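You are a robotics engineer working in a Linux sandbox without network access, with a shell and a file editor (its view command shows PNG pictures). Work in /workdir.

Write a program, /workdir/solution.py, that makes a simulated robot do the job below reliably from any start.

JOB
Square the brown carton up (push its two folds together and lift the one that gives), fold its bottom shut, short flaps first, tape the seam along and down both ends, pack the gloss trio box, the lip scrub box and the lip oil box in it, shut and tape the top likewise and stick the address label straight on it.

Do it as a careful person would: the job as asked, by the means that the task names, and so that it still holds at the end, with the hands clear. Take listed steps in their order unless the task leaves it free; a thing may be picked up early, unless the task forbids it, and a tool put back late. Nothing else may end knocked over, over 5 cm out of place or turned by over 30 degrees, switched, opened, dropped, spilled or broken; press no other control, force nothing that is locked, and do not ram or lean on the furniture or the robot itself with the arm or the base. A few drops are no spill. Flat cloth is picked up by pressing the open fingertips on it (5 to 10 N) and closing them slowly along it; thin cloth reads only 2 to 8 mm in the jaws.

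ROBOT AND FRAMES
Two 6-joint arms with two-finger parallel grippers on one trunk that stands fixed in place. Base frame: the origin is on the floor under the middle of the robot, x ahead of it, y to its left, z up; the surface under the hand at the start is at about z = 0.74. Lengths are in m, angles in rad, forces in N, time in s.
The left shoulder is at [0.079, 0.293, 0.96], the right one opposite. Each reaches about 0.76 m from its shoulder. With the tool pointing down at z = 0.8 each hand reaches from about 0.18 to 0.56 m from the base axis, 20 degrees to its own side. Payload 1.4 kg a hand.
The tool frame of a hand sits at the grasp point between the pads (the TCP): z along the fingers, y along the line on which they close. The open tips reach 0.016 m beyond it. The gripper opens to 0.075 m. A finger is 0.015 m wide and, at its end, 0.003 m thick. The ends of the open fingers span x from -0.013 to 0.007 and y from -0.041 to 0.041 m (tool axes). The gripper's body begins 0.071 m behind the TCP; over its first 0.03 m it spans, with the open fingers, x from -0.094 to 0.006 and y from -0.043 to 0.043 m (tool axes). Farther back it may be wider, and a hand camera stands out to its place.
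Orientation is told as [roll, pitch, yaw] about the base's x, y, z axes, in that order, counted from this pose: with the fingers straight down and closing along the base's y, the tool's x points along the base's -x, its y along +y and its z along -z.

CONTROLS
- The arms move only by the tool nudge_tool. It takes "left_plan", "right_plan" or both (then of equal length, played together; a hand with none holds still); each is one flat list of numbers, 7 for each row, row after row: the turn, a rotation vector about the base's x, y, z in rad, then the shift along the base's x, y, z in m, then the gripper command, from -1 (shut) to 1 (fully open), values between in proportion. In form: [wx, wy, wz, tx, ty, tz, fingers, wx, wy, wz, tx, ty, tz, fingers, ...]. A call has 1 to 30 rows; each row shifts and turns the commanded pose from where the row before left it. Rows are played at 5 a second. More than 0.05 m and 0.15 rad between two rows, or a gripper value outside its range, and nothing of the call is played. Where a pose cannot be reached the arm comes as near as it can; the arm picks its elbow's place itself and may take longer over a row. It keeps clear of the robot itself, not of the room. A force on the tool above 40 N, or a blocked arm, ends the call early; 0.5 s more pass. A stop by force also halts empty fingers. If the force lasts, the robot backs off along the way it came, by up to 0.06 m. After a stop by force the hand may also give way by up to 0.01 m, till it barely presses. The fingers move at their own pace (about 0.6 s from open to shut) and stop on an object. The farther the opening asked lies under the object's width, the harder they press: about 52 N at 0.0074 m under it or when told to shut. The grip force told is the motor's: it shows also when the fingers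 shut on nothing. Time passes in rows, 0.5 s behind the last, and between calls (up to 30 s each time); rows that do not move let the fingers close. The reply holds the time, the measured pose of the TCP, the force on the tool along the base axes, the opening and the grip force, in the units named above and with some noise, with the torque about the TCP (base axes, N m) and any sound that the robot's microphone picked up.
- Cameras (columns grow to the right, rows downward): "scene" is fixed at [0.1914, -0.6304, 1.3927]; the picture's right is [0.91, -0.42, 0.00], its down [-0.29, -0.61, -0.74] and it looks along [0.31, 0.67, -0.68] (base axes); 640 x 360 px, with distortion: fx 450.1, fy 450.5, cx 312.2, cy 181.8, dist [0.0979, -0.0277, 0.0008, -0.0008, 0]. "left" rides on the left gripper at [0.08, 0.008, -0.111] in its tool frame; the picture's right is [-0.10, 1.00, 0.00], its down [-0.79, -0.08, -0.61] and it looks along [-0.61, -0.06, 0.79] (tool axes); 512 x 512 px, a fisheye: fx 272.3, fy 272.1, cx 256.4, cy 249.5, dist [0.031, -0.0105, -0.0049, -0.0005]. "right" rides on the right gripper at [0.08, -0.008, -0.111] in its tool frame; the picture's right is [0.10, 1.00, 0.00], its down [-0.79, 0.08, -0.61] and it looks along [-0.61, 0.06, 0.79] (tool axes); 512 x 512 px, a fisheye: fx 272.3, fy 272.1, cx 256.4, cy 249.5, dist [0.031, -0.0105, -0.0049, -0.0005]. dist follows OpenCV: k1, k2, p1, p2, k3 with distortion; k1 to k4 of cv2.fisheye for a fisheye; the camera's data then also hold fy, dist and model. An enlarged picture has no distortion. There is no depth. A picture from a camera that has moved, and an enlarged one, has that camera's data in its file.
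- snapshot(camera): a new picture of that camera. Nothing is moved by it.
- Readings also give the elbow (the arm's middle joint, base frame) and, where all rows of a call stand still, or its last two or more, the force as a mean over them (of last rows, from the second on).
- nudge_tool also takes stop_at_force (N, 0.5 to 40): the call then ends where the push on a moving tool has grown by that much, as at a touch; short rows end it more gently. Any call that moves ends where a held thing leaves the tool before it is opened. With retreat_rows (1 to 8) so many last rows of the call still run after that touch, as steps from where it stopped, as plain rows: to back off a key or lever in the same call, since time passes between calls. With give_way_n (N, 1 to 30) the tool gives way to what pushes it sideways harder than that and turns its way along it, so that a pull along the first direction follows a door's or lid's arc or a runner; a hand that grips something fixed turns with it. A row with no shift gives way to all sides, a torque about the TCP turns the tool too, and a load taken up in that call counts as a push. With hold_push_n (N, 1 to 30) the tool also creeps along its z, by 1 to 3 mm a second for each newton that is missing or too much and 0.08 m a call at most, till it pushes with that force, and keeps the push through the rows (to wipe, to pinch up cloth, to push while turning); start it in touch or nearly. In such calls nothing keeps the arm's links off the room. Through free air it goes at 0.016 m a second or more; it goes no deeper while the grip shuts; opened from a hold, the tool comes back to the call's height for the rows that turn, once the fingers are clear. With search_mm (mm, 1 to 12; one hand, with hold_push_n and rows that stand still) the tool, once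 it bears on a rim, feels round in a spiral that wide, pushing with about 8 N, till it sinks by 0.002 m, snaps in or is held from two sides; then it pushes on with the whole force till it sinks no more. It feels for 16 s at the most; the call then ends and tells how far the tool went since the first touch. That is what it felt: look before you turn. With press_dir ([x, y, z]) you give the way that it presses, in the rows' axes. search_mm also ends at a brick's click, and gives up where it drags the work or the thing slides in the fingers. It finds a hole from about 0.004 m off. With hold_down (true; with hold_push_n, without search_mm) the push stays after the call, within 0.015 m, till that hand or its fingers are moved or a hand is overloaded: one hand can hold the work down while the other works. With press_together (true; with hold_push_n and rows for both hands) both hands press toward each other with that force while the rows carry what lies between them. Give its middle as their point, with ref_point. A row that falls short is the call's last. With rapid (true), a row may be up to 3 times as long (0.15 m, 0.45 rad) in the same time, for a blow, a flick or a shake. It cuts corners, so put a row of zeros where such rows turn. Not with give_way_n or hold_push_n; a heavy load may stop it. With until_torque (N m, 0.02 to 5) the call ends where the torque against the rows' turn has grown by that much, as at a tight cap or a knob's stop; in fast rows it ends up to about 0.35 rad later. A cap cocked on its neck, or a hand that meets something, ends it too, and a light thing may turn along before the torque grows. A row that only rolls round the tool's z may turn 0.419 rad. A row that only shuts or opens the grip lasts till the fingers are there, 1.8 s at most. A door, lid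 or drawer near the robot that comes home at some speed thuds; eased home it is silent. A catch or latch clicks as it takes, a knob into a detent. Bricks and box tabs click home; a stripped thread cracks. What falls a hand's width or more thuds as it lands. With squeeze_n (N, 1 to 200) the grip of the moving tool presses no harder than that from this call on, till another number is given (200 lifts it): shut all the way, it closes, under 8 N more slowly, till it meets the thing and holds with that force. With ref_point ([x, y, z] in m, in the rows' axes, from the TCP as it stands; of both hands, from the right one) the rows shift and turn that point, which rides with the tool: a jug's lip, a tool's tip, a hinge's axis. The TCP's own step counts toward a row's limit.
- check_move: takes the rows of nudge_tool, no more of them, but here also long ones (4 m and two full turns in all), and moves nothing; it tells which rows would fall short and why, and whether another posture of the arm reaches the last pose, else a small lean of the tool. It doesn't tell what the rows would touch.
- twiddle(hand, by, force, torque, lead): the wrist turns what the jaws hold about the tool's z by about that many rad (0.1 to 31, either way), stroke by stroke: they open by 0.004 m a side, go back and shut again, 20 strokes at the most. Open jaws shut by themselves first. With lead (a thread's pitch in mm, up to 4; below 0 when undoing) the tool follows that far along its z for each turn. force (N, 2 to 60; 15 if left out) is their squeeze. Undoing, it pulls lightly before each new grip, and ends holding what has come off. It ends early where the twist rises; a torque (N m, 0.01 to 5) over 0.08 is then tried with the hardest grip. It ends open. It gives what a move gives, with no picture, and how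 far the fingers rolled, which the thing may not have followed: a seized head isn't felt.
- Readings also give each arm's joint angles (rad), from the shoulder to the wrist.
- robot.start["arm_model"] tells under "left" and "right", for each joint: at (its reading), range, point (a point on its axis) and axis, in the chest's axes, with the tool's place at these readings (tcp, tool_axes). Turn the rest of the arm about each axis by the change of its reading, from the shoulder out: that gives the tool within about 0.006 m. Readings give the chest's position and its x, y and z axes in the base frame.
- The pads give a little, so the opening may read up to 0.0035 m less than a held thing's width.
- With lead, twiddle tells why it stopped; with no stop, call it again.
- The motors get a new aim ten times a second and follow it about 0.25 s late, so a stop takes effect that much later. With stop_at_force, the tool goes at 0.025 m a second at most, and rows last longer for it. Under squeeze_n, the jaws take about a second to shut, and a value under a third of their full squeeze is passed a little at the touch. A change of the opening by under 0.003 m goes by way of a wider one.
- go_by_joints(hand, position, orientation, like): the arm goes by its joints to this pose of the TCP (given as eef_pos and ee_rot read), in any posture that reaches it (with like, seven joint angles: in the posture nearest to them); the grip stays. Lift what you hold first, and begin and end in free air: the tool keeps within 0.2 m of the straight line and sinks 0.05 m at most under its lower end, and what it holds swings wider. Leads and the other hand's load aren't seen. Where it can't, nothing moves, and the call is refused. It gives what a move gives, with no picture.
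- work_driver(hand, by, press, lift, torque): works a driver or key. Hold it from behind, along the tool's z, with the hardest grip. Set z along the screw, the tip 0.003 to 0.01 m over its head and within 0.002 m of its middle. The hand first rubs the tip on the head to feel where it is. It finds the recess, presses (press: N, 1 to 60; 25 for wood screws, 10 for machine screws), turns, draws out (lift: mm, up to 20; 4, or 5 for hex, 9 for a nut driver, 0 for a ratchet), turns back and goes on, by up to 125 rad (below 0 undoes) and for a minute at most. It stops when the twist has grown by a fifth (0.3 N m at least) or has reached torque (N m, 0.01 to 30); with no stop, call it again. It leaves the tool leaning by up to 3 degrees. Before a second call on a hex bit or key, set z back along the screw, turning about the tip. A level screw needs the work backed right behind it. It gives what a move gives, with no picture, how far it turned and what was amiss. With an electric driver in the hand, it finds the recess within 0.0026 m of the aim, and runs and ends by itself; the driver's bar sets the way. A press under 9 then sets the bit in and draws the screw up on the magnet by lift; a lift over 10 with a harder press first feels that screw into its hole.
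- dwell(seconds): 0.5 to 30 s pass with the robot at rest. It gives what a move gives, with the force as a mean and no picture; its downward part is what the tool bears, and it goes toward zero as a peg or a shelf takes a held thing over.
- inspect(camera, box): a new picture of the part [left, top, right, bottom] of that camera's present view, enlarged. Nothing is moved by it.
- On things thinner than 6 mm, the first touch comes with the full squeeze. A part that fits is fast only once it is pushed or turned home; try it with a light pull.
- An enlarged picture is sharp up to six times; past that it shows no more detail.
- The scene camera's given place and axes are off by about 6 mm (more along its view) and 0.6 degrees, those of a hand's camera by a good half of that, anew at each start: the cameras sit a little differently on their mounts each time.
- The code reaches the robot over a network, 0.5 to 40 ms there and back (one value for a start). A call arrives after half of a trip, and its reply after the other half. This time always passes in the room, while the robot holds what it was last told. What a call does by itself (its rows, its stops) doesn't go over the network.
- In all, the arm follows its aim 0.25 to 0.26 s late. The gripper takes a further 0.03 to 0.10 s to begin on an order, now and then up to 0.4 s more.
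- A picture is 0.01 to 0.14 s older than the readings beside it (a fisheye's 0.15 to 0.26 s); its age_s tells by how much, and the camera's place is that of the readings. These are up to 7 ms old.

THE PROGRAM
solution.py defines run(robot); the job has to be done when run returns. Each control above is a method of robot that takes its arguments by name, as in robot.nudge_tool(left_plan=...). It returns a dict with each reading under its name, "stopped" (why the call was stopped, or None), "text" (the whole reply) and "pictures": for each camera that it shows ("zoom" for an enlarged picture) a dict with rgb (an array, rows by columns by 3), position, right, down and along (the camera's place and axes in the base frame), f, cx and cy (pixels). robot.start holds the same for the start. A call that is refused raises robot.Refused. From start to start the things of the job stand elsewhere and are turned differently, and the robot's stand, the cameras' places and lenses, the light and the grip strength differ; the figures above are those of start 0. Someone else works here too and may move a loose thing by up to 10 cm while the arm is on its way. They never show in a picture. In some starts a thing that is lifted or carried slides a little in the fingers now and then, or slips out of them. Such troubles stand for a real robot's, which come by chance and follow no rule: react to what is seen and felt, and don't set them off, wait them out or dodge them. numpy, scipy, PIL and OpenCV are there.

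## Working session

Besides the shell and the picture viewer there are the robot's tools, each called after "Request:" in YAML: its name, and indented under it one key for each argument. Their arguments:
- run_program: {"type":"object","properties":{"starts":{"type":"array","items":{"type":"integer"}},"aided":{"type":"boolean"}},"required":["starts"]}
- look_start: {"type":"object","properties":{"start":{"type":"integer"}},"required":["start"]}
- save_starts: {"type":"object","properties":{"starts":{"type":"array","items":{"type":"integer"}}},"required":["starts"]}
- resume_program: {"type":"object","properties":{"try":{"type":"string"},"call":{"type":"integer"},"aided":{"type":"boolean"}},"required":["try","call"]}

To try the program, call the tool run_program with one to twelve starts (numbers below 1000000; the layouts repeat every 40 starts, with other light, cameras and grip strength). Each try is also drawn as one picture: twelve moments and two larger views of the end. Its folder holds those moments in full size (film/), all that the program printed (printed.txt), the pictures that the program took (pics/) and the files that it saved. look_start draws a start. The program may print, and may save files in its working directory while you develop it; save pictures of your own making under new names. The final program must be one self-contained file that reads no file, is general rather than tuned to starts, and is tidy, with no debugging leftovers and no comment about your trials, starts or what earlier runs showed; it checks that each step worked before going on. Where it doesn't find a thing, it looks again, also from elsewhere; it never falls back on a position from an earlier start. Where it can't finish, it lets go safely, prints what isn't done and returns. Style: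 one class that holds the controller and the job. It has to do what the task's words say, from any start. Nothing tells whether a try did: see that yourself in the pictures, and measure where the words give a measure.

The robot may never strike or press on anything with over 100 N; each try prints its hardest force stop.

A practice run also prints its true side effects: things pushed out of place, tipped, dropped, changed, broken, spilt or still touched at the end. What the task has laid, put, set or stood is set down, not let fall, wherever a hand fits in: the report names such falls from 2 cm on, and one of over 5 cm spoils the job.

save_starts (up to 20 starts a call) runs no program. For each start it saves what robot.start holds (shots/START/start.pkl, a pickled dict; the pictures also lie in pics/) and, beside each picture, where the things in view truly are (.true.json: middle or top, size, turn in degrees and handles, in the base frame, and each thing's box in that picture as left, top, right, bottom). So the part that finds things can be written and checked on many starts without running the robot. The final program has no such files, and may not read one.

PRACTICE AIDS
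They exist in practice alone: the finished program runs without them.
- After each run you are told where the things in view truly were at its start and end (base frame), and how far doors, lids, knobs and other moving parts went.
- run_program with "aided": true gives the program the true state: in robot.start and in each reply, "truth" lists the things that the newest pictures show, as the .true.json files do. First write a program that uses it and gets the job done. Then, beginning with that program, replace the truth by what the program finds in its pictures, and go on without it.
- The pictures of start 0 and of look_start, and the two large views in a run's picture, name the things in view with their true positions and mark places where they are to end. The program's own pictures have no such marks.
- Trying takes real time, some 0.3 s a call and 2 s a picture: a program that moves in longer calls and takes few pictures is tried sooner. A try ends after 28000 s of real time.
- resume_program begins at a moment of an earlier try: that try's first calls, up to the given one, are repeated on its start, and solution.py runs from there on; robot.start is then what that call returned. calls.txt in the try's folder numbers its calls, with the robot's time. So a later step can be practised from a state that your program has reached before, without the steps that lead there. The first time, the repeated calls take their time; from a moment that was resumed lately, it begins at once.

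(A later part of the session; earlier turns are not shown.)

View /workdir/v/scenes0.png

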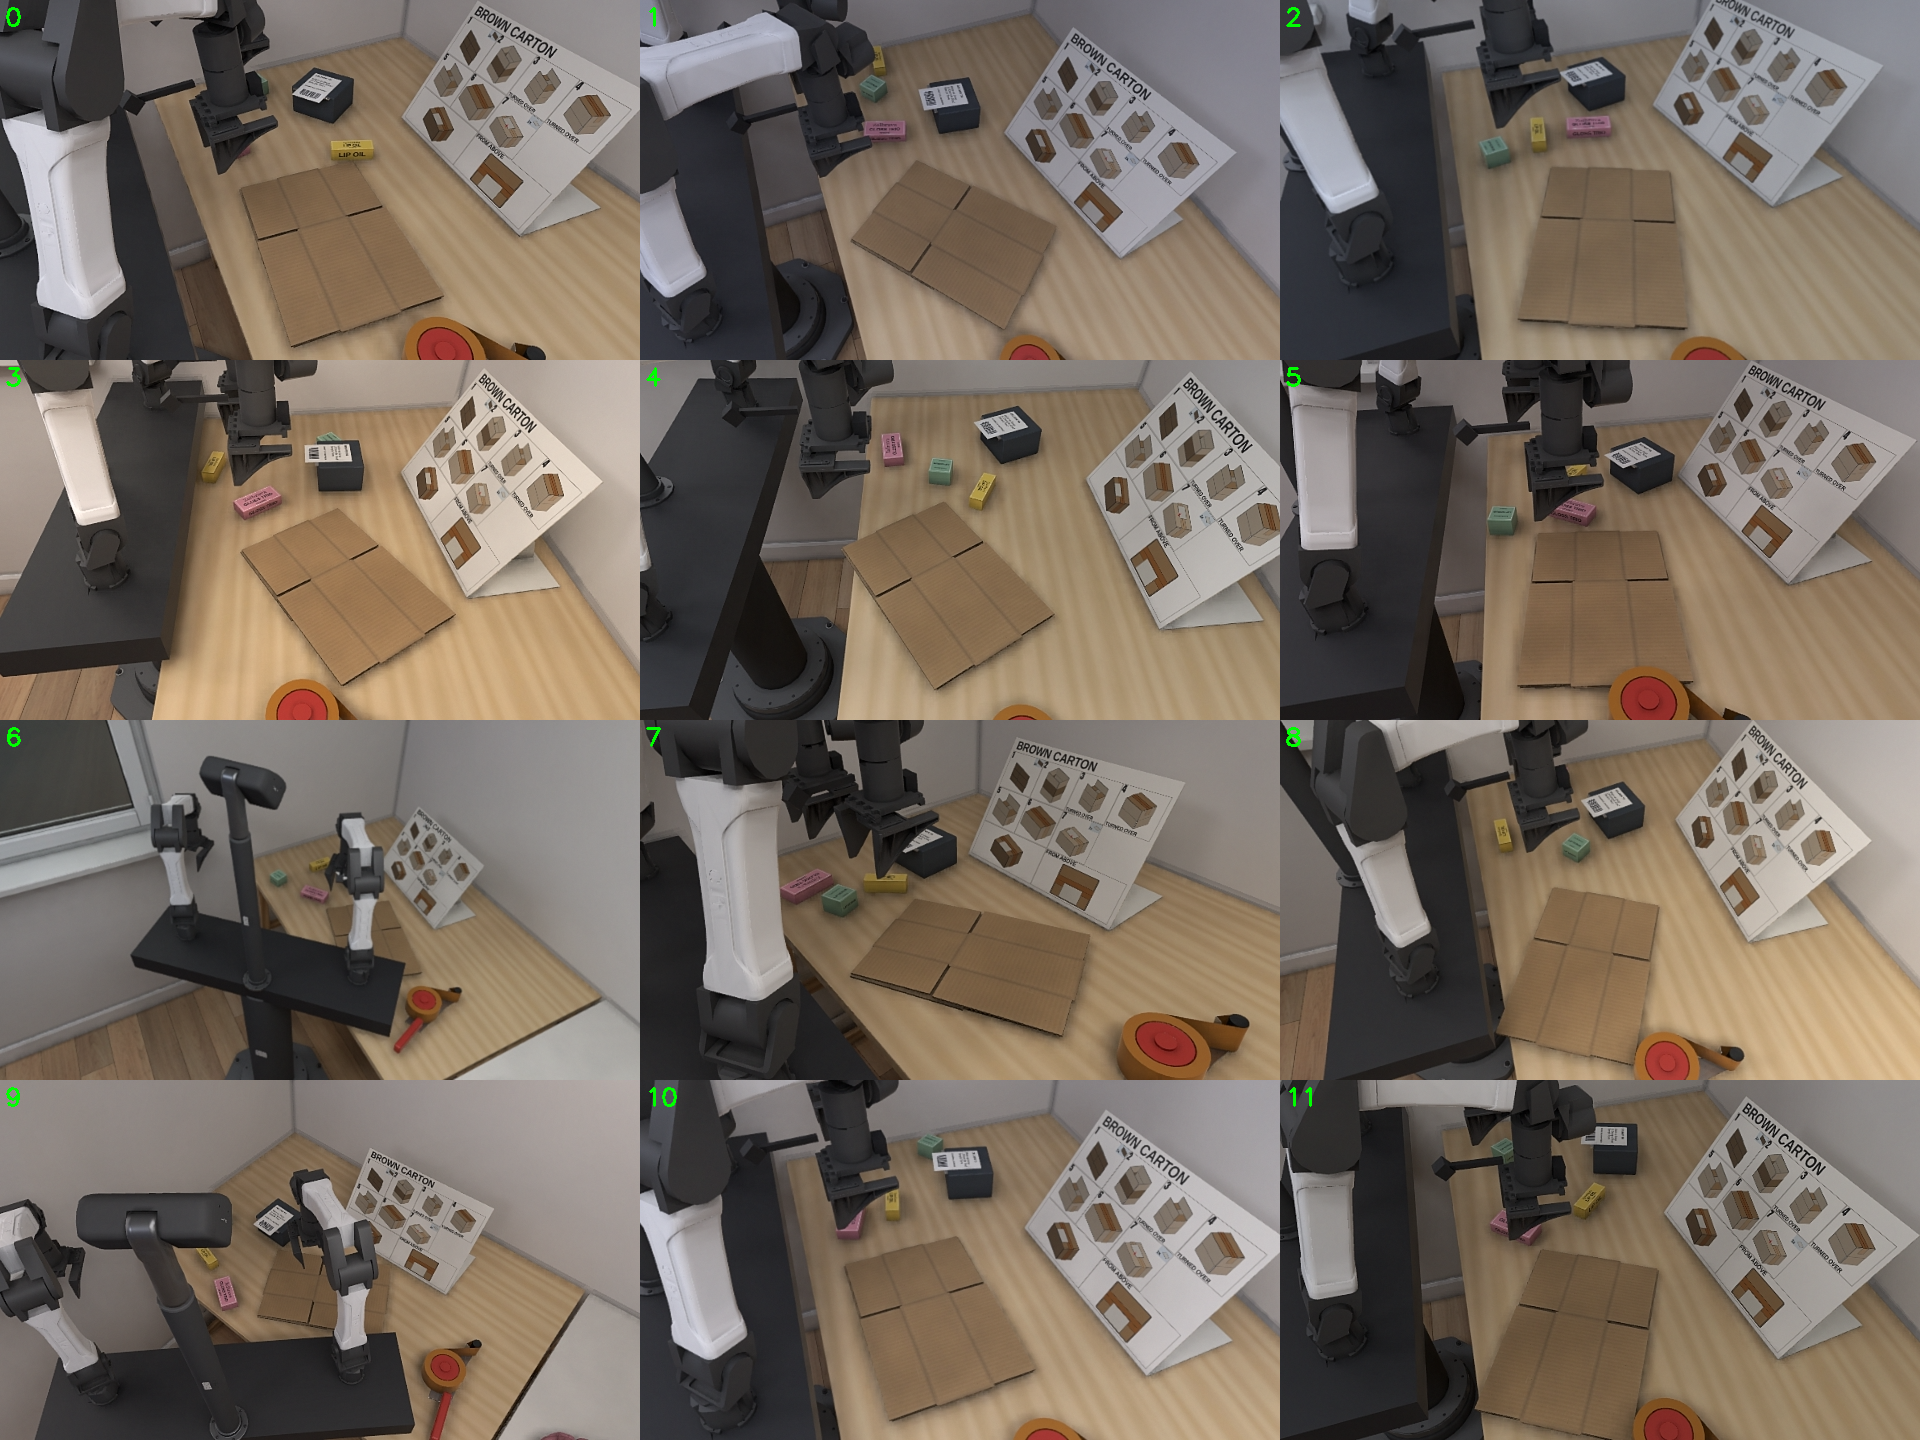

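View /workdir/v/scenes12.png

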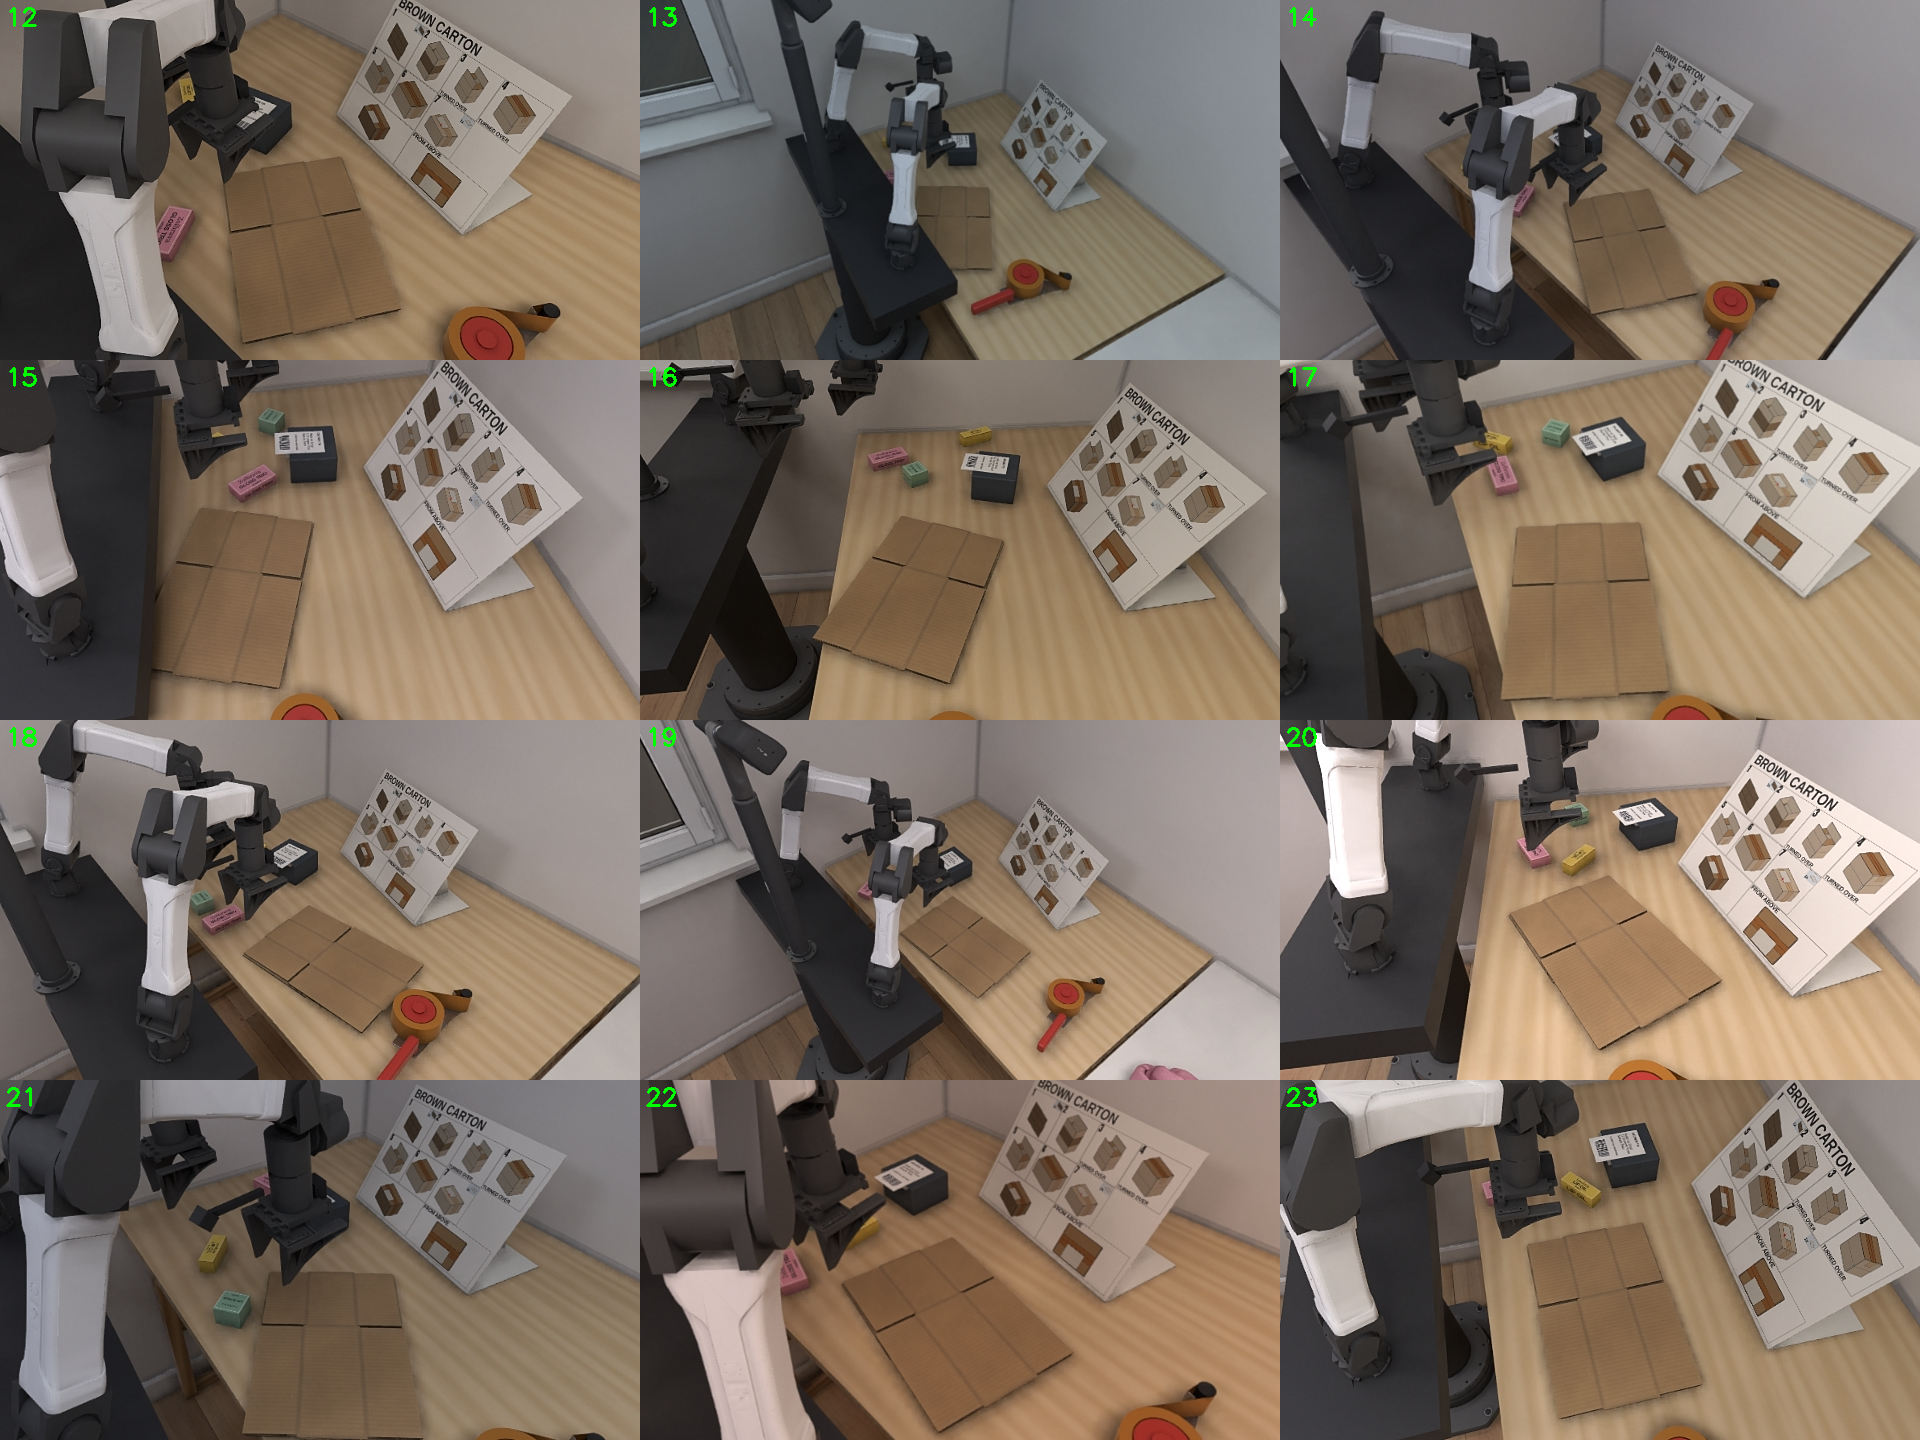

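View /workdir/v/scenes24.png

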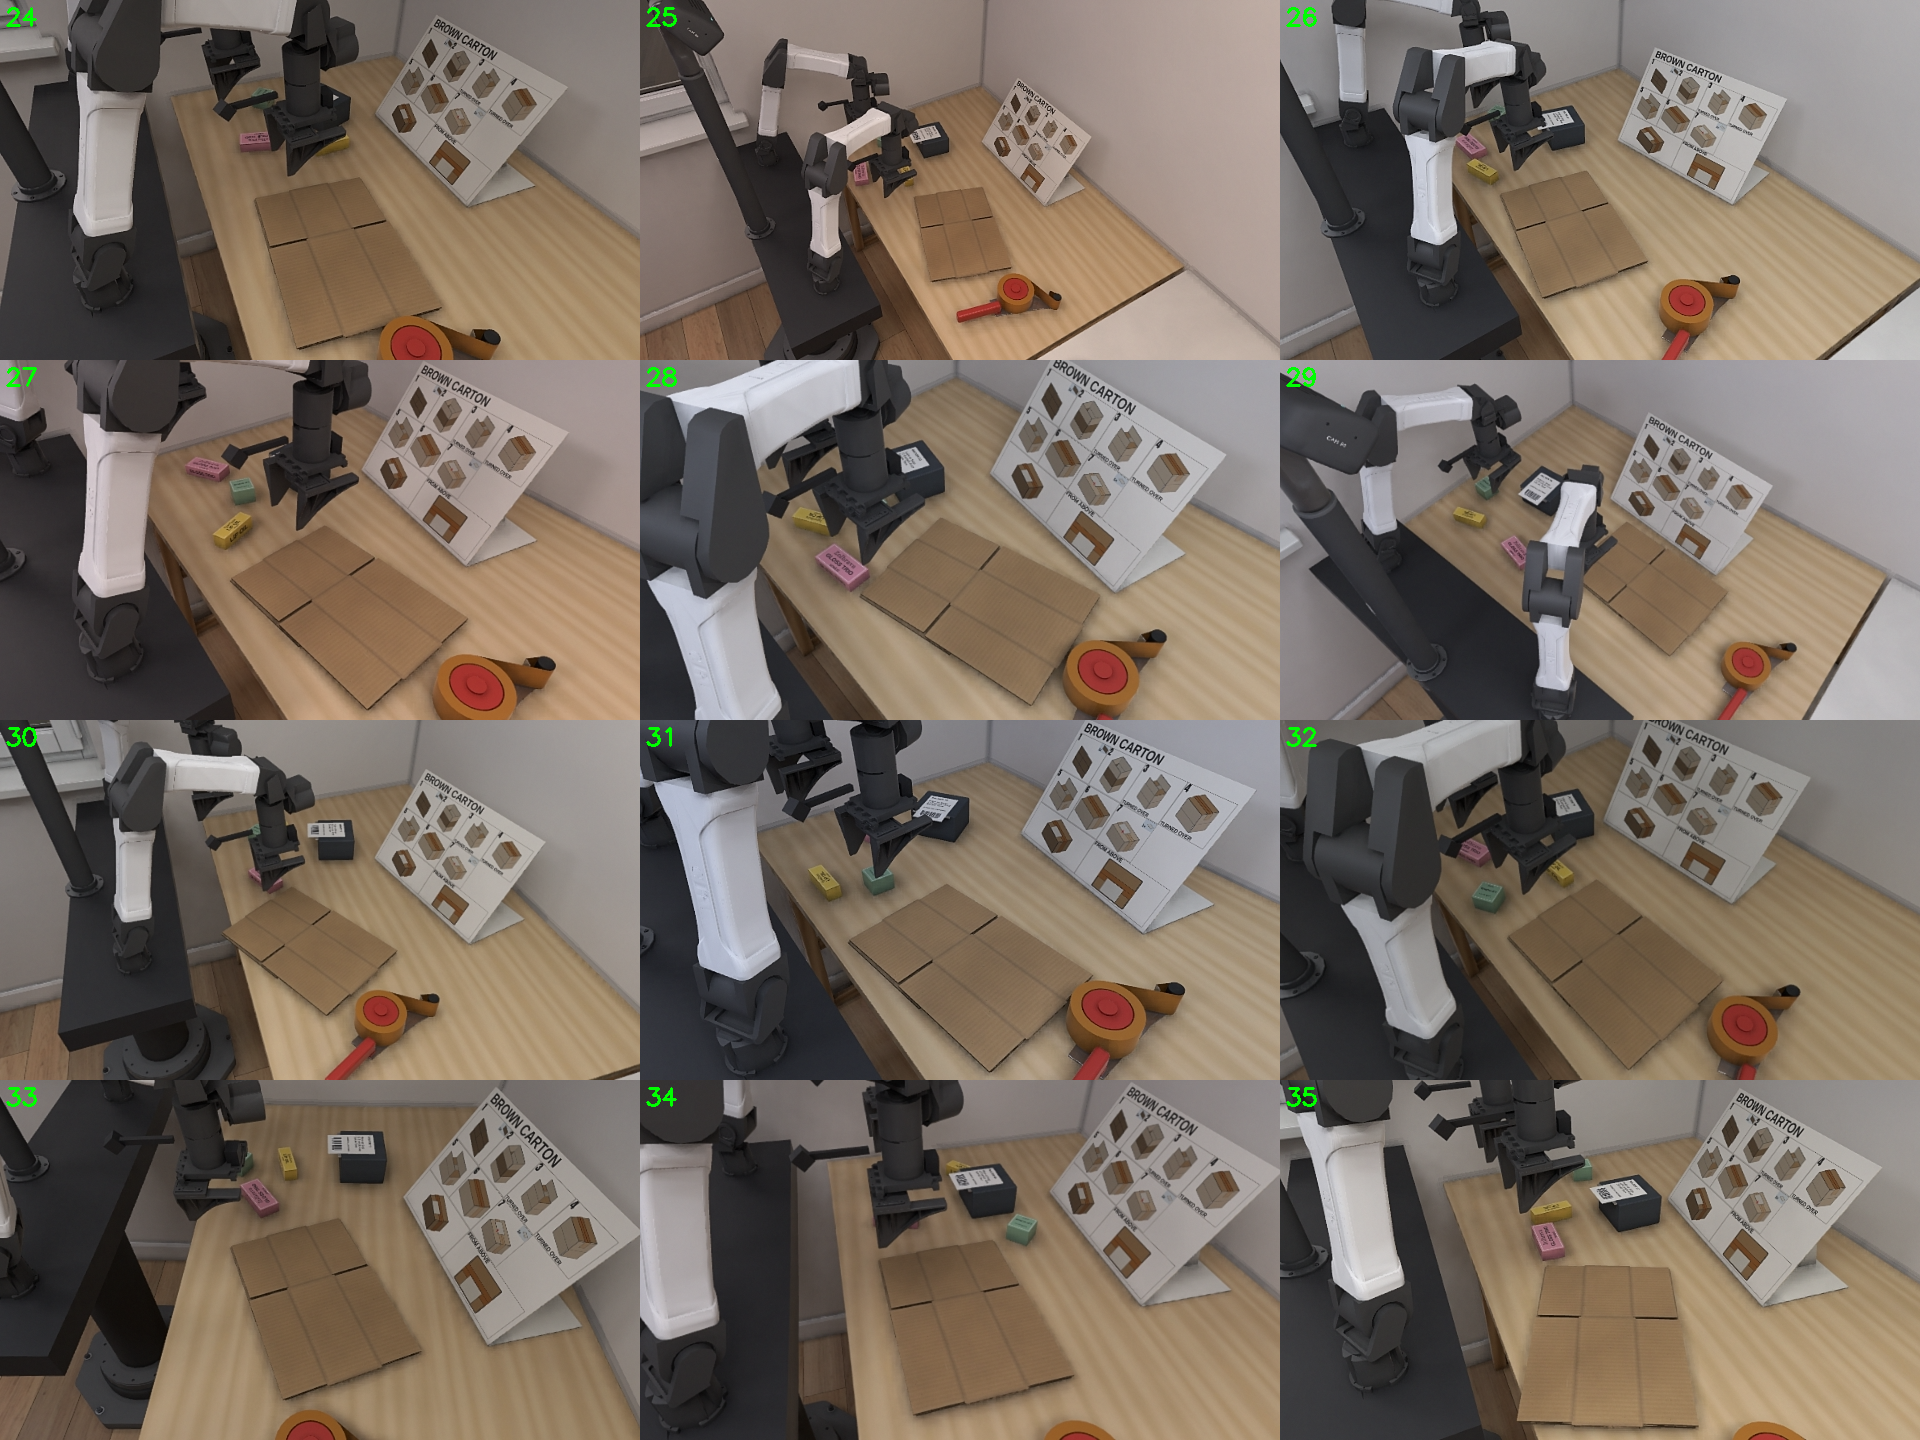

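```bash
cd /workdir; cat > solution.py <<'EOF'
import numpy as np, cv2, json
def run(robot):
    def sv(n,p):
        cv2.imwrite(n+'.png',p['rgb'][:,:,::-1])
    for t in robot.start.get('truth',[]): print(t)
    r=robot.inspect(camera='scene',box=[390,0,640,240]); sv('leaf',r['pictures']['zoom']); print(r['text'])
    r=robot.inspect(camera='scene',box=[420,10,550,130]); sv('leaf1',r['pictures']['zoom'])
    r=robot.inspect(camera='scene',box=[500,50,630,170]); sv('leaf2',r['pictures']['zoom'])
    r=robot.inspect(camera='scene',box=[410,90,560,230]); sv('leaf3',r['pictures']['zoom'])
    r=robot.inspect(camera='scene',box=[270,55,370,135]); sv('feeder',r['pictures']['zoom'])
    r=robot.inspect(camera='scene',box=[220,150,460,360]); sv('carton',r['pictures']['zoom'])
    row=[0,0,0,0.005,-0.04,0,1]
    r=robot.nudge_tool(right_plan=row*10)
    print(r['text']); print(r.keys(), r['pictures'].keys())
    for t in r.get('truth',[]): print(t)
    r=robot.snapshot(camera='right'); sv('gun',r['pictures']['right']); print(r['text'])
    for t in r.get('truth',[]): print(t)
    r=robot.inspect(camera='right',box=[130,60,390,320]); sv('gun2',r['pictures']['zoom'])
EOF
```

```text
(no output)
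```

Request:
run_program:
  starts: [0]
  aided: true

```text
start 0: the program ran to its end; ended at 3 s after 9 calls; force stops 0; side effects: none; picture: runs/003_start0/film.png
truly, at the start (base frame, m): brown carton middle [0.449, -0.05, 0.742], turned -96.0 degrees; gloss trio box middle [0.356, 0.224, 0.753], turned 102.0 degrees; brown carton inside top [0.404, -0.046, 0.823], turned -96.0 degrees; lip scrub box middle [0.492, 0.42, 0.76], turned 102.0 degrees; lip oil box middle [0.598, 0.069, 0.756], turned -23.0 degrees; address label middle [0.602, 0.258, 0.815], turned -55.0 degrees; brown carton left bottom flap middle [0.365, -0.012, 0.748], turned to 0.0 degrees (shut 90.0, open 0.0); brown carton front bottom flap middle [0.358, -0.042, 0.742], turned to 0.0 degrees (shut 90.0, open 0.0); brown carton back bottom flap middle [0.342, -0.201, 0.751], turned to 0.0 degrees (shut 90.0, open 0.0); brown carton left wall middle [0.452, -0.02, 0.748], turned to 2.0 degrees (shut 90.0, open 0.0); brown carton right bottom flap middle [0.343, -0.231, 0.745], turned to -0.0 degrees (shut 90.0, open 0.0); brown carton back wall middle [0.433, -0.21, 0.751], turned to 178.0 degrees (shut 90.0, open 0.0); brown carton right wall middle [0.43, -0.24, 0.745], turned to 2.0 degrees (shut 90.0, open 0.0); brown carton left top flap middle [0.539, -0.029, 0.748], turned to 0.0 degrees (shut 90.0, open 0.0); label feeder middle [0.623, 0.273, 0.777], turned -55.0 degrees; brown carton front top flap middle [0.54, -0.059, 0.742], turned to 0.0 degrees (shut 90.0, open 0.0)
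truly, at the end (base frame, m): brown carton middle [0.449, -0.05, 0.742], turned -96.0 degrees; gloss trio box middle [0.356, 0.224, 0.753], turned 102.0 degrees; brown carton inside top [0.404, -0.046, 0.823], turned -96.0 degrees; lip scrub box middle [0.492, 0.42, 0.76], turned 102.0 degrees; lip oil box middle [0.598, 0.069, 0.756], turned -23.0 degrees; address label middle [0.602, 0.258, 0.815], turned -55.0 degrees; red tape gun middle [0.439, -0.434, 0.769], turned 4.0 degrees; brown carton left bottom flap middle [0.365, -0.012, 0.748], turned to 0.0 degrees (shut 90.0, open 0.0); brown carton right bottom flap middle [0.343, -0.231, 0.745], turned to -0.0 degrees (shut 90.0, open 0.0); brown carton left wall middle [0.452, -0.02, 0.748], turned to 2.0 degrees (shut 90.0, open 0.0); brown carton front bottom flap middle [0.358, -0.042, 0.742], turned to 0.0 degrees (shut 90.0, open 0.0); brown carton right wall middle [0.43, -0.24, 0.745], turned to 2.0 degrees (shut 90.0, open 0.0); brown carton back bottom flap middle [0.342, -0.201, 0.751], turned to 0.0 degrees (shut 90.0, open 0.0); brown carton back wall middle [0.433, -0.21, 0.751], turned to 178.0 degrees (shut 90.0, open 0.0); label feeder middle [0.623, 0.273, 0.777], turned -55.0 degrees; brown carton left top flap middle [0.539, -0.029, 0.748], turned to 0.0 degrees (shut 90.0, open 0.0)
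truly, parts that move: brown carton left bottom flap turns from 90 (shut) to 0 (open) degrees: 0 at the start, 0 to 0 on the way, 0 at the end; brown carton front bottom flap turns from 90 (shut) to 0 (open) degrees: 0 at the start, 0 to 0 on the way, 0 at the end; brown carton back bottom flap turns from 90 (shut) to 0 (open) degrees: 0 at the start, 0 to 0 on the way, 0 at the end; brown carton left wall turns from 90 (shut) to 0 (open) degrees: 2 at the start, 2 to 2 on the way, 2 at the end; brown carton right bottom flap turns from 90 (shut) to 0 (open) degrees: -0 at the start, -0 to -0 on the way, -0 at the end; brown carton back wall turns from 90 (shut) to 0 (open) degrees: 178 at the start, 178 to 178 on the way, 178 at the end; brown carton right wall turns from 90 (shut) to 0 (open) degrees: 2 at the start, 2 to 2 on the way, 2 at the end; brown carton left top flap turns from 90 (shut) to 0 (open) degrees: 0 at the start, 0 to 0 on the way, 0 at the end
4, -0.046, 0.823], 'size': [0.208, 0.148], 'yaw': -96.0}
{'name': 'lip scrub box', 'centre': [0.492, 0.42, 0.76], 'size': [0.052, 0.052, 0.04], 'yaw': 102.0, 'tilt': 0, 'foot_top_z': [0.74, 0.78]}
{'name': 'lip oil box', 'centre': [0.598, 0.069, 0.756], 'size': [0.095, 0.032, 0.032], 'yaw': -23.0, 'tilt': 0, 'foot_top_z': [0.74, 0.772]}
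{'name': 'address label', 'centre': [0.602, 0.258, 0.815], 'size': [0.076, 0.114, 0.0], 'yaw': -55.0, 'tilt': 0, 'foot_top_z': [0.814, 0.816]}
{'name': 'red tape gun', 'centre': [0.439, -0.434, 0.769], 'size': [0.307, 0.125, 0.058], 'yaw': 4.0, 'tilt': 0, 'foot_top_z': [0.74, 0.798], 'handles': [[0.347, -0.458, 0.769]]}
{'name': 'brown carton left bottom flap', 'centre': [0.365, -0.012, 0.748], 'handles': [[0.33, -0.034, 0.749]], 'moves': 'turns', 'axis': [-0.1, -0.99, 0.03], 'pivot': [0.405, -0.016, 0.748], 'now': 0.0, 'shut_open': [90.0, 0.0]}
{'name': 'brown carton right bottom flap', 'centre': [0.343, -0.231, 0.745], 'handles': [[0.314, -0.202, 0.744]], 'moves': 'turns', 'axis': [0.1, 0.99, -0.03], 'pivot': [0.384, -0.235, 0.745], 'now': -0.0, 'shut_open': [90.0, 0.0]}
{'name': 'brown carton left wall', 'centre': [0.452, -0.02, 0.748], 'moves': 'turns', 'axis': [-1.0, 0.1, 0.0], 'pivot': [0.444, -0.1, 0.749], 'now': 2.0, 'shut_open': [90.0, 0.0]}
{'name': 'brown carton front bottom flap', 'centre': [0.358, -0.042, 0.742], 'handles': [[0.329, -0.003, 0.742]], 'moves': 'turns', 'axis': [0.1, 1.0, 0.0], 'pivot': [0.398, -0.046, 0.742], 'now': 0.0, 'shut_open': [90.0, 0.0]}
{'name': 'brown carton right wall', 'centre': [0.43, -0.24, 0.745], 'moves': 'turns', 'axis': [-1.0, 0.1, 0.0], 'pivot': [0.438, -0.16, 0.743], 'now': 2.0, 'shut_open': [90.0, 0.0]}
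{'name': 'brown carton back bottom flap', 'centre': [0.342, -0.201, 0.751], 'handles': [[0.307, -0.233, 0.751]], 'moves': 'turns', 'axis': [-0.1, -1.0, 0.0], 'pivot': [0.383, -0.205, 0.751], 'now': 0.0, 'shut_open': [90.0, 0.0]}
{'name': 'brown carton back wall', 'centre': [0.433, -0.21, 0.751], 'moves': 'turns', 'axis': [-1.0, 0.1, 0.0], 'pivot': [0.423, -0.319, 0.749], 'now': 178.0, 'shut_open': [90.0, 0.0]}
{'name': 'label feeder', 'centre': [0.623, 0.273, 0.777], 'size': [0.12, 0.118, 0.075], 'yaw': -55.0, 'tilt': 0, 'foot_top_z': [0.74, 0.815]}
{'name': 'brown carton right top flap', 'centre': [0.517, -0.248, 0.745], 'handles': [[0.549, -0.251, 0.745]], 'moves': 'turns', 'axis': [-0.1, -0.99, 0.03], 'pivot': [0.477, -0.244, 0.745], 'now': -0.0, 'shut_open': [90.0, 0.0]}
```

```bash
cd /workdir; ls -R runs/003_start0; cat runs/003_start0/calls.txt; grep -v "^{'name" runs/003_start0/printed.txt | cut -c1-300
```

```text
runs/003_start0:
calls.txt
carton.png
feeder.png
film
film.png
gun.png
gun2.png
leaf.png
leaf1.png
leaf2.png
leaf3.png
pics
printed.txt
solution.py

runs/003_start0/film:
00_0s.png
01_0s.png
02_0s.png
03_0s.png
04_0s.png
05_0s.png
06_3s.png
07_3s.png
08_3s.png
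09_3s.png
10_3s.png
11_3s.png

runs/003_start0/pics:
000_left.json
000_left.png
000_right.json
000_right.png
000_scene.json
000_scene.png
001_zoom.json
001_zoom.png
002_zoom.json
002_zoom.png
003_zoom.json
003_zoom.png
004_zoom.json
004_zoom.png
005_zoom.json
005_zoom.png
006_zoom.json
006_zoom.png
008_right.json
008_right.png
009_zoom.json
009_zoom.png
1 0.1 s inspect
2 0.1 s inspect
3 0.2 s inspect
4 0.2 s inspect
5 0.3 s inspect
6 0.3 s inspect
7 2.9 s nudge_tool
8 2.9 s snapshot
9 3.0 s inspect
1.51 times; it has an f, cx and cy of its own
time_s: 2.9
left_eef_pos: [0.3503, 0.1858, 0.9541]
left_ee_rot: [-0.002, -0.009, -0.009]
left_force: [0.6, -0.7, 0.0]
left_moment: [-0.02, -0.03, -0.03]
left_grip_width: 0.075
left_grasp_force: 0.0
left_joint angles: [0.332, 0.305, 0.0, 1.573, 1.255, 1.573, 0.323]
left_elbow: [0.1515, 0.2669, 1.2129]
right_eef_pos: [0.3178, -0.4494, 0.9541]
right_ee_rot: [-0.025, -0.017, -0.016]
right_force: [-3.7, 2.7, -1.6]
right_moment: [0.04, -0.01, -0.06]
right_grip_width: 0.0749
right_grasp_force: 0.1
right_joint angles: [-0.454, 0.227, 0.0, 1.672, 1.215, 1.585, -0.438]
right_elbow: [0.1283, -0.3331, 1.216]
right joints allow a turn about the tool's z of: [2.618, -1.571]
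chest position: [-0.0001, -0.0002, 0.9599]
chest axes: [[1.0, 0.0, 0.0], [0.0, 1.0, 0.0001], [0.0, -0.0001, 1.0]]
dict_keys(['stopped', 'text', 'time_s', 'left_eef_pos', 'left_ee_rot', 'left_force', 'left_moment', 'left_grip_width', 'left_grasp_force', 'left_joint angles', 'left_elbow', 'right_eef_pos', 'right_ee_rot', 'right_force', 'right_moment', 'right_grip_width', 'right_grasp_force', 'right_joint angles',
taken
```

View /workdir/runs/003_start0/film.png

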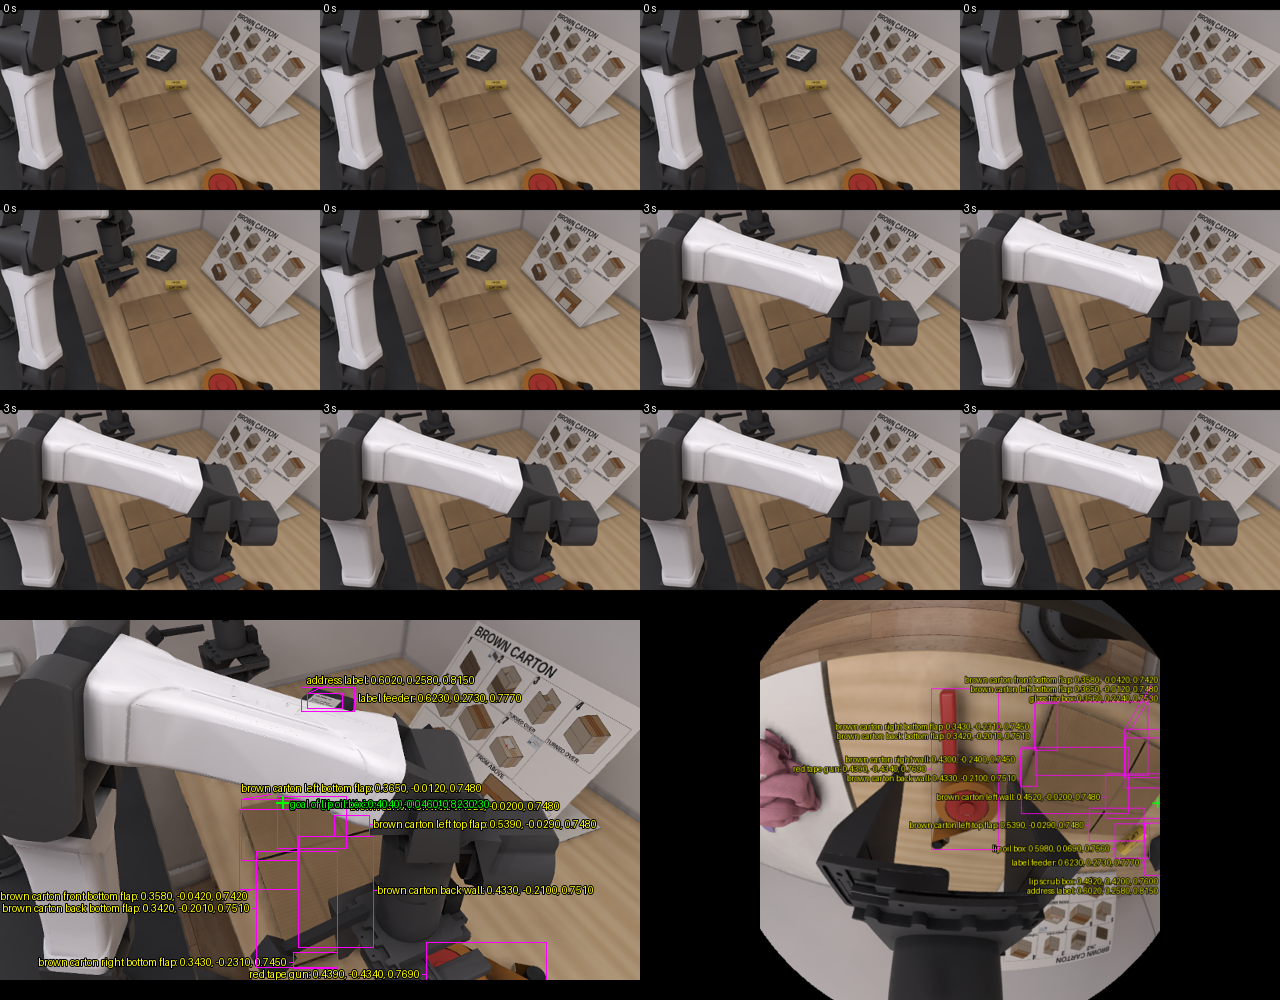

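View /workdir/runs/003_start0/leaf1.png

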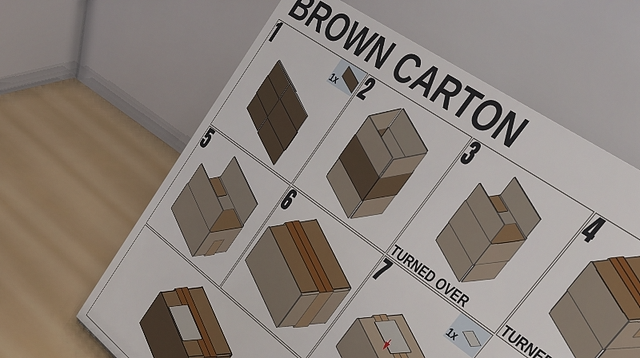

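View /workdir/runs/003_start0/leaf2.png

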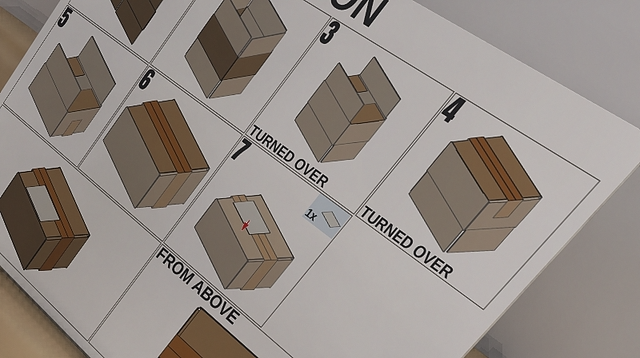

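View /workdir/runs/003_start0/leaf3.png

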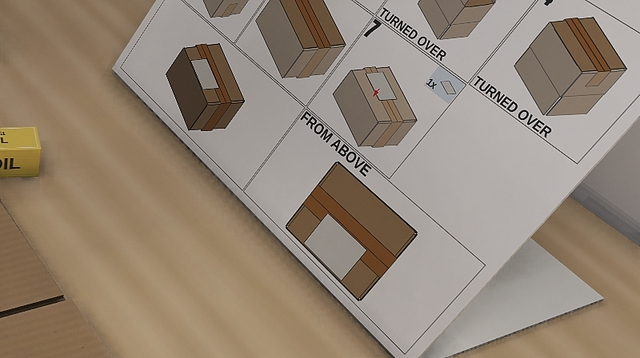

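View /workdir/runs/003_start0/gun2.png

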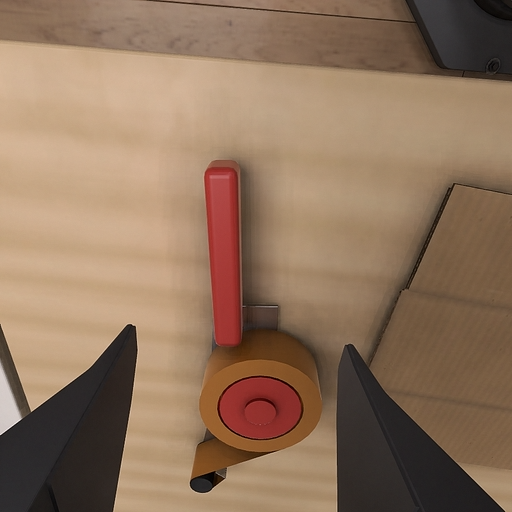

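View /workdir/runs/003_start0/feeder.png

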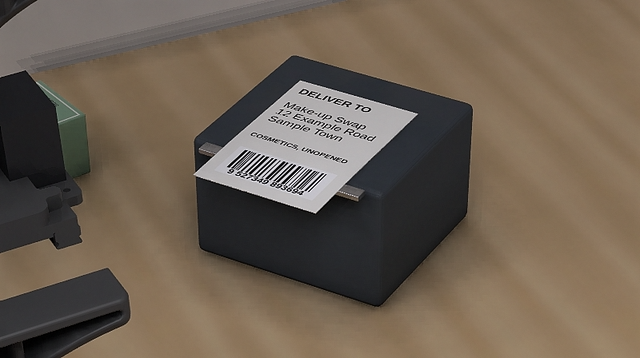

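View /workdir/runs/003_start0/carton.png

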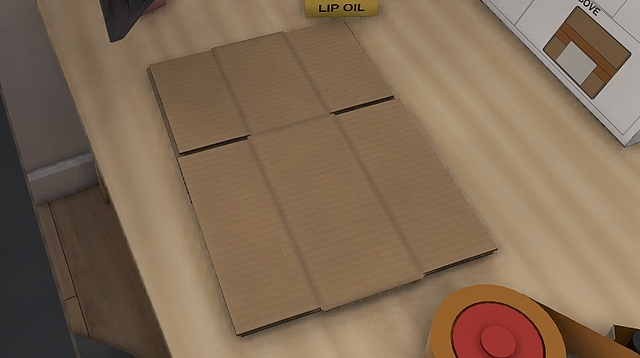

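```bash
cd /workdir; cat > solution.py <<'EOF'
import numpy as np, cv2, json
def run(robot):
    def sv(n,p):
        cv2.imwrite(n+'.png',p['rgb'][:,:,::-1])
    for t in robot.start.get('truth',[]): print(t)
    r=robot.inspect(camera='scene',box=[390,220,550,360]); sv('g1',r['pictures']['zoom'])
    r=robot.inspect(camera='scene',box=[460,250,540,310]); sv('g2',r['pictures']['zoom'])
    r=robot.inspect(camera='scene',box=[400,290,480,360]); sv('g3',r['pictures']['zoom'])
    row=[0,0,0,0.0,-0.025,0,1]
    r=robot.nudge_tool(right_plan=row*10)
    r=robot.snapshot(camera='right'); sv('gun',r['pictures']['right']); print(r['text'])
    for t in r.get('truth',[]): print(t)
    r=robot.inspect(camera='right',box=[40,120,240,320]); sv('gun2',r['pictures']['zoom'])
    r=robot.nudge_tool(right_plan=[0,0,0,0.01,-0.028,0,1]*10)
    r=robot.snapshot(camera='right'); sv('gun3',r['pictures']['right']); print(r['text'])
    for t in r.get('truth',[]): print(t)
    r=robot.inspect(camera='right',box=[260,80,460,280]); sv('gun4',r['pictures']['zoom'])
    r=robot.nudge_tool(right_plan=[0,0,0,0.012,0.016,0,1]*10)
    r=robot.snapshot(camera='right'); sv('gun5',r['pictures']['right']); print(r['text'])
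    r=robot.inspect(camera='right',box=[160,20,360,220]); sv('gun6',r['pictures']['zoom'])
EOF
```

```text
(no output)
```

Request:
run_program:
  starts: [28]
  aided: true

```text
start 28: the program ran to its end; ended at 6 s after 12 calls; force stops 0; side effects: none; picture: runs/004_start28/film.png
truly, at the start (base frame, m): gloss trio box middle [0.347, 0.011, 0.753], turned -84.0 degrees; brown carton inside top [0.442, -0.151, 0.823], turned -78.0 degrees; lip scrub box middle [0.488, 0.105, 0.76], turned -94.0 degrees; lip oil box middle [0.376, 0.152, 0.756], turned 118.0 degrees; address label middle [0.589, 0.131, 0.815], turned -105.0 degrees; brown carton left bottom flap middle [0.394, -0.131, 0.748], turned to 0.0 degrees (shut 90.0, open 0.0); brown carton front bottom flap middle [0.397, -0.161, 0.742], turned to 0.0 degrees (shut 90.0, open 0.0); brown carton left wall middle [0.479, -0.112, 0.748], turned to 2.0 degrees (shut 90.0, open 0.0); brown carton back bottom flap middle [0.431, -0.317, 0.751], turned to 0.0 degrees (shut 90.0, open 0.0); label feeder middle [0.615, 0.124, 0.777], turned -105.0 degrees; brown carton back wall middle [0.52, -0.298, 0.751], turned to 178.0 degrees (shut 90.0, open 0.0); brown carton left top flap middle [0.565, -0.094, 0.748], turned to 0.0 degrees (shut 90.0, open 0.0); brown carton front top flap middle [0.575, -0.122, 0.742], turned to 0.0 degrees (shut 90.0, open 0.0); brown carton back top flap middle [0.609, -0.278, 0.751], turned to 0.0 degrees (shut 90.0, open 0.0)
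truly, at the end (base frame, m): gloss trio box middle [0.347, 0.011, 0.753], turned -84.0 degrees; brown carton inside top [0.442, -0.151, 0.823], turned -78.0 degrees; lip scrub box middle [0.488, 0.105, 0.76], turned -94.0 degrees; lip oil box middle [0.376, 0.152, 0.756], turned 118.0 degrees; address label middle [0.589, 0.131, 0.815], turned -105.0 degrees; red tape gun middle [0.49, -0.497, 0.769], turned 19.0 degrees; brown carton right bottom flap middle [0.441, -0.346, 0.745], turned to -0.0 degrees (shut 90.0, open 0.0); brown carton back bottom flap middle [0.431, -0.317, 0.751], turned to 0.0 degrees (shut 90.0, open 0.0); brown carton right wall middle [0.526, -0.328, 0.745], turned to 2.0 degrees (shut 90.0, open 0.0); brown carton back wall middle [0.52, -0.298, 0.751], turned to 178.0 degrees (shut 90.0, open 0.0); brown carton left bottom flap middle [0.394, -0.131, 0.748], turned to 0.0 degrees (shut 90.0, open 0.0); brown carton left wall middle [0.479, -0.112, 0.748], turned to 2.0 degrees (shut 90.0, open 0.0); brown carton front bottom flap middle [0.397, -0.161, 0.742], turned to 0.0 degrees (shut 90.0, open 0.0); label feeder middle [0.615, 0.124, 0.777], turned -105.0 degrees; brown carton back top flap middle [0.609, -0.278, 0.751], turned to 0.0 degrees (shut 90.0, open 0.0); brown carton left top flap middle [0.565, -0.094, 0.748], turned to 0.0 degrees (shut 90.0, open 0.0)
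truly, parts that move: brown carton left bottom flap turns from 90 (shut) to 0 (open) degrees: 0 at the start, 0 to 0 on the way, 0 at the end; brown carton front bottom flap turns from 90 (shut) to 0 (open) degrees: 0 at the start, 0 to 0 on the way, 0 at the end; brown carton left wall turns from 90 (shut) to 0 (open) degrees: 2 at the start, 2 to 2 on the way, 2 at the end; brown carton back bottom flap turns from 90 (shut) to 0 (open) degrees: 0 at the start, 0 to 0 on the way, 0 at the end; brown carton back wall turns from 90 (shut) to 0 (open) degrees: 178 at the start, 178 to 178 on the way, 178 at the end; brown carton left top flap turns from 90 (shut) to 0 (open) degrees: 0 at the start, 0 to 0 on the way, 0 at the end; brown carton front top flap turns from 90 (shut) to 0 (open) degrees: 0 at the start, 0 to 0 on the way, 0 at the end; brown carton back top flap turns from 90 (shut) to 0 (open) degrees: 0 at the start, 0 to 0 on the way, 0 at the end
me': 'lip scrub box', 'centre': [0.488, 0.105, 0.76], 'size': [0.052, 0.052, 0.04], 'yaw': -94.0, 'tilt': 0, 'foot_top_z': [0.74, 0.78]}
{'name': 'lip oil box', 'centre': [0.376, 0.152, 0.756], 'size': [0.095, 0.032, 0.032], 'yaw': 118.0, 'tilt': 0, 'foot_top_z': [0.74, 0.772]}
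{'name': 'address label', 'centre': [0.589, 0.131, 0.815], 'size': [0.076, 0.114, 0.0], 'yaw': -105.0, 'tilt': 0, 'foot_top_z': [0.814, 0.816]}
{'name': 'red tape gun', 'centre': [0.49, -0.497, 0.769], 'size': [0.307, 0.125, 0.058], 'yaw': 19.0, 'tilt': 0, 'foot_top_z': [0.74, 0.798], 'handles': [[0.407, -0.543, 0.769]]}
{'name': 'brown carton left bottom flap', 'centre': [0.394, -0.131, 0.748], 'handles': [[0.368, -0.163, 0.749]], 'moves': 'turns', 'axis': [0.21, -0.98, 0.03], 'pivot': [0.434, -0.122, 0.748], 'now': 0.0, 'shut_open': [90.0, 0.0]}
{'name': 'brown carton back bottom flap', 'centre': [0.431, -0.317, 0.751], 'handles': [[0.407, -0.359, 0.751]], 'moves': 'turns', 'axis': [0.21, -0.98, 0.0], 'pivot': [0.47, -0.309, 0.751], 'now': 0.0, 'shut_open': [90.0, 0.0]}
{'name': 'brown carton left wall', 'centre': [0.479, -0.112, 0.748], 'moves': 'turns', 'axis': [-0.98, -0.21, 0.0], 'pivot': [0.496, -0.19, 0.749], 'now': 2.0, 'shut_open': [90.0, 0.0]}
{'name': 'brown carton front bottom flap', 'centre': [0.397, -0.161, 0.742], 'handles': [[0.358, -0.133, 0.742]], 'moves': 'turns', 'axis': [-0.21, 0.98, 0.0], 'pivot': [0.436, -0.152, 0.742], 'now': 0.0, 'shut_open': [90.0, 0.0]}
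{'name': 'label feeder', 'centre': [0.615, 0.124, 0.777], 'size': [0.12, 0.118, 0.075], 'yaw': -105.0, 'tilt': 0, 'foot_top_z': [0.74, 0.815]}
{'name': 'brown carton back wall', 'centre': [0.52, -0.298, 0.751], 'moves': 'turns', 'axis': [-0.98, -0.21, 0.0], 'pivot': [0.543, -0.405, 0.749], 'now': 178.0, 'shut_open': [90.0, 0.0]}
{'name': 'brown carton left top flap', 'centre': [0.565, -0.094, 0.748], 'handles': [[0.596, -0.087, 0.748]], 'moves': 'turns', 'axis': [-0.21, 0.98, -0.03], 'pivot': [0.525, -0.102, 0.748], 'now': 0.0, 'shut_open': [90.0, 0.0]}
{'name': 'brown carton front top flap', 'centre': [0.575, -0.122, 0.742], 'handles': [[0.607, -0.115, 0.742]], 'moves': 'turns', 'axis': [0.21, -0.98, 0.0], 'pivot': [0.535, -0.131, 0.742], 'now': 0.0, 'shut_open': [90.0, 0.0]}
{'name': 'brown carton back top flap', 'centre': [0.609, -0.278, 0.751], 'handles': [[0.641, -0.272, 0.751]], 'moves': 'turns', 'axis': [-0.21, 0.98, 0.0], 'pivot': [0.569, -0.287, 0.751], 'now': 0.0, 'shut_open': [90.0, 0.0]}
taken
```

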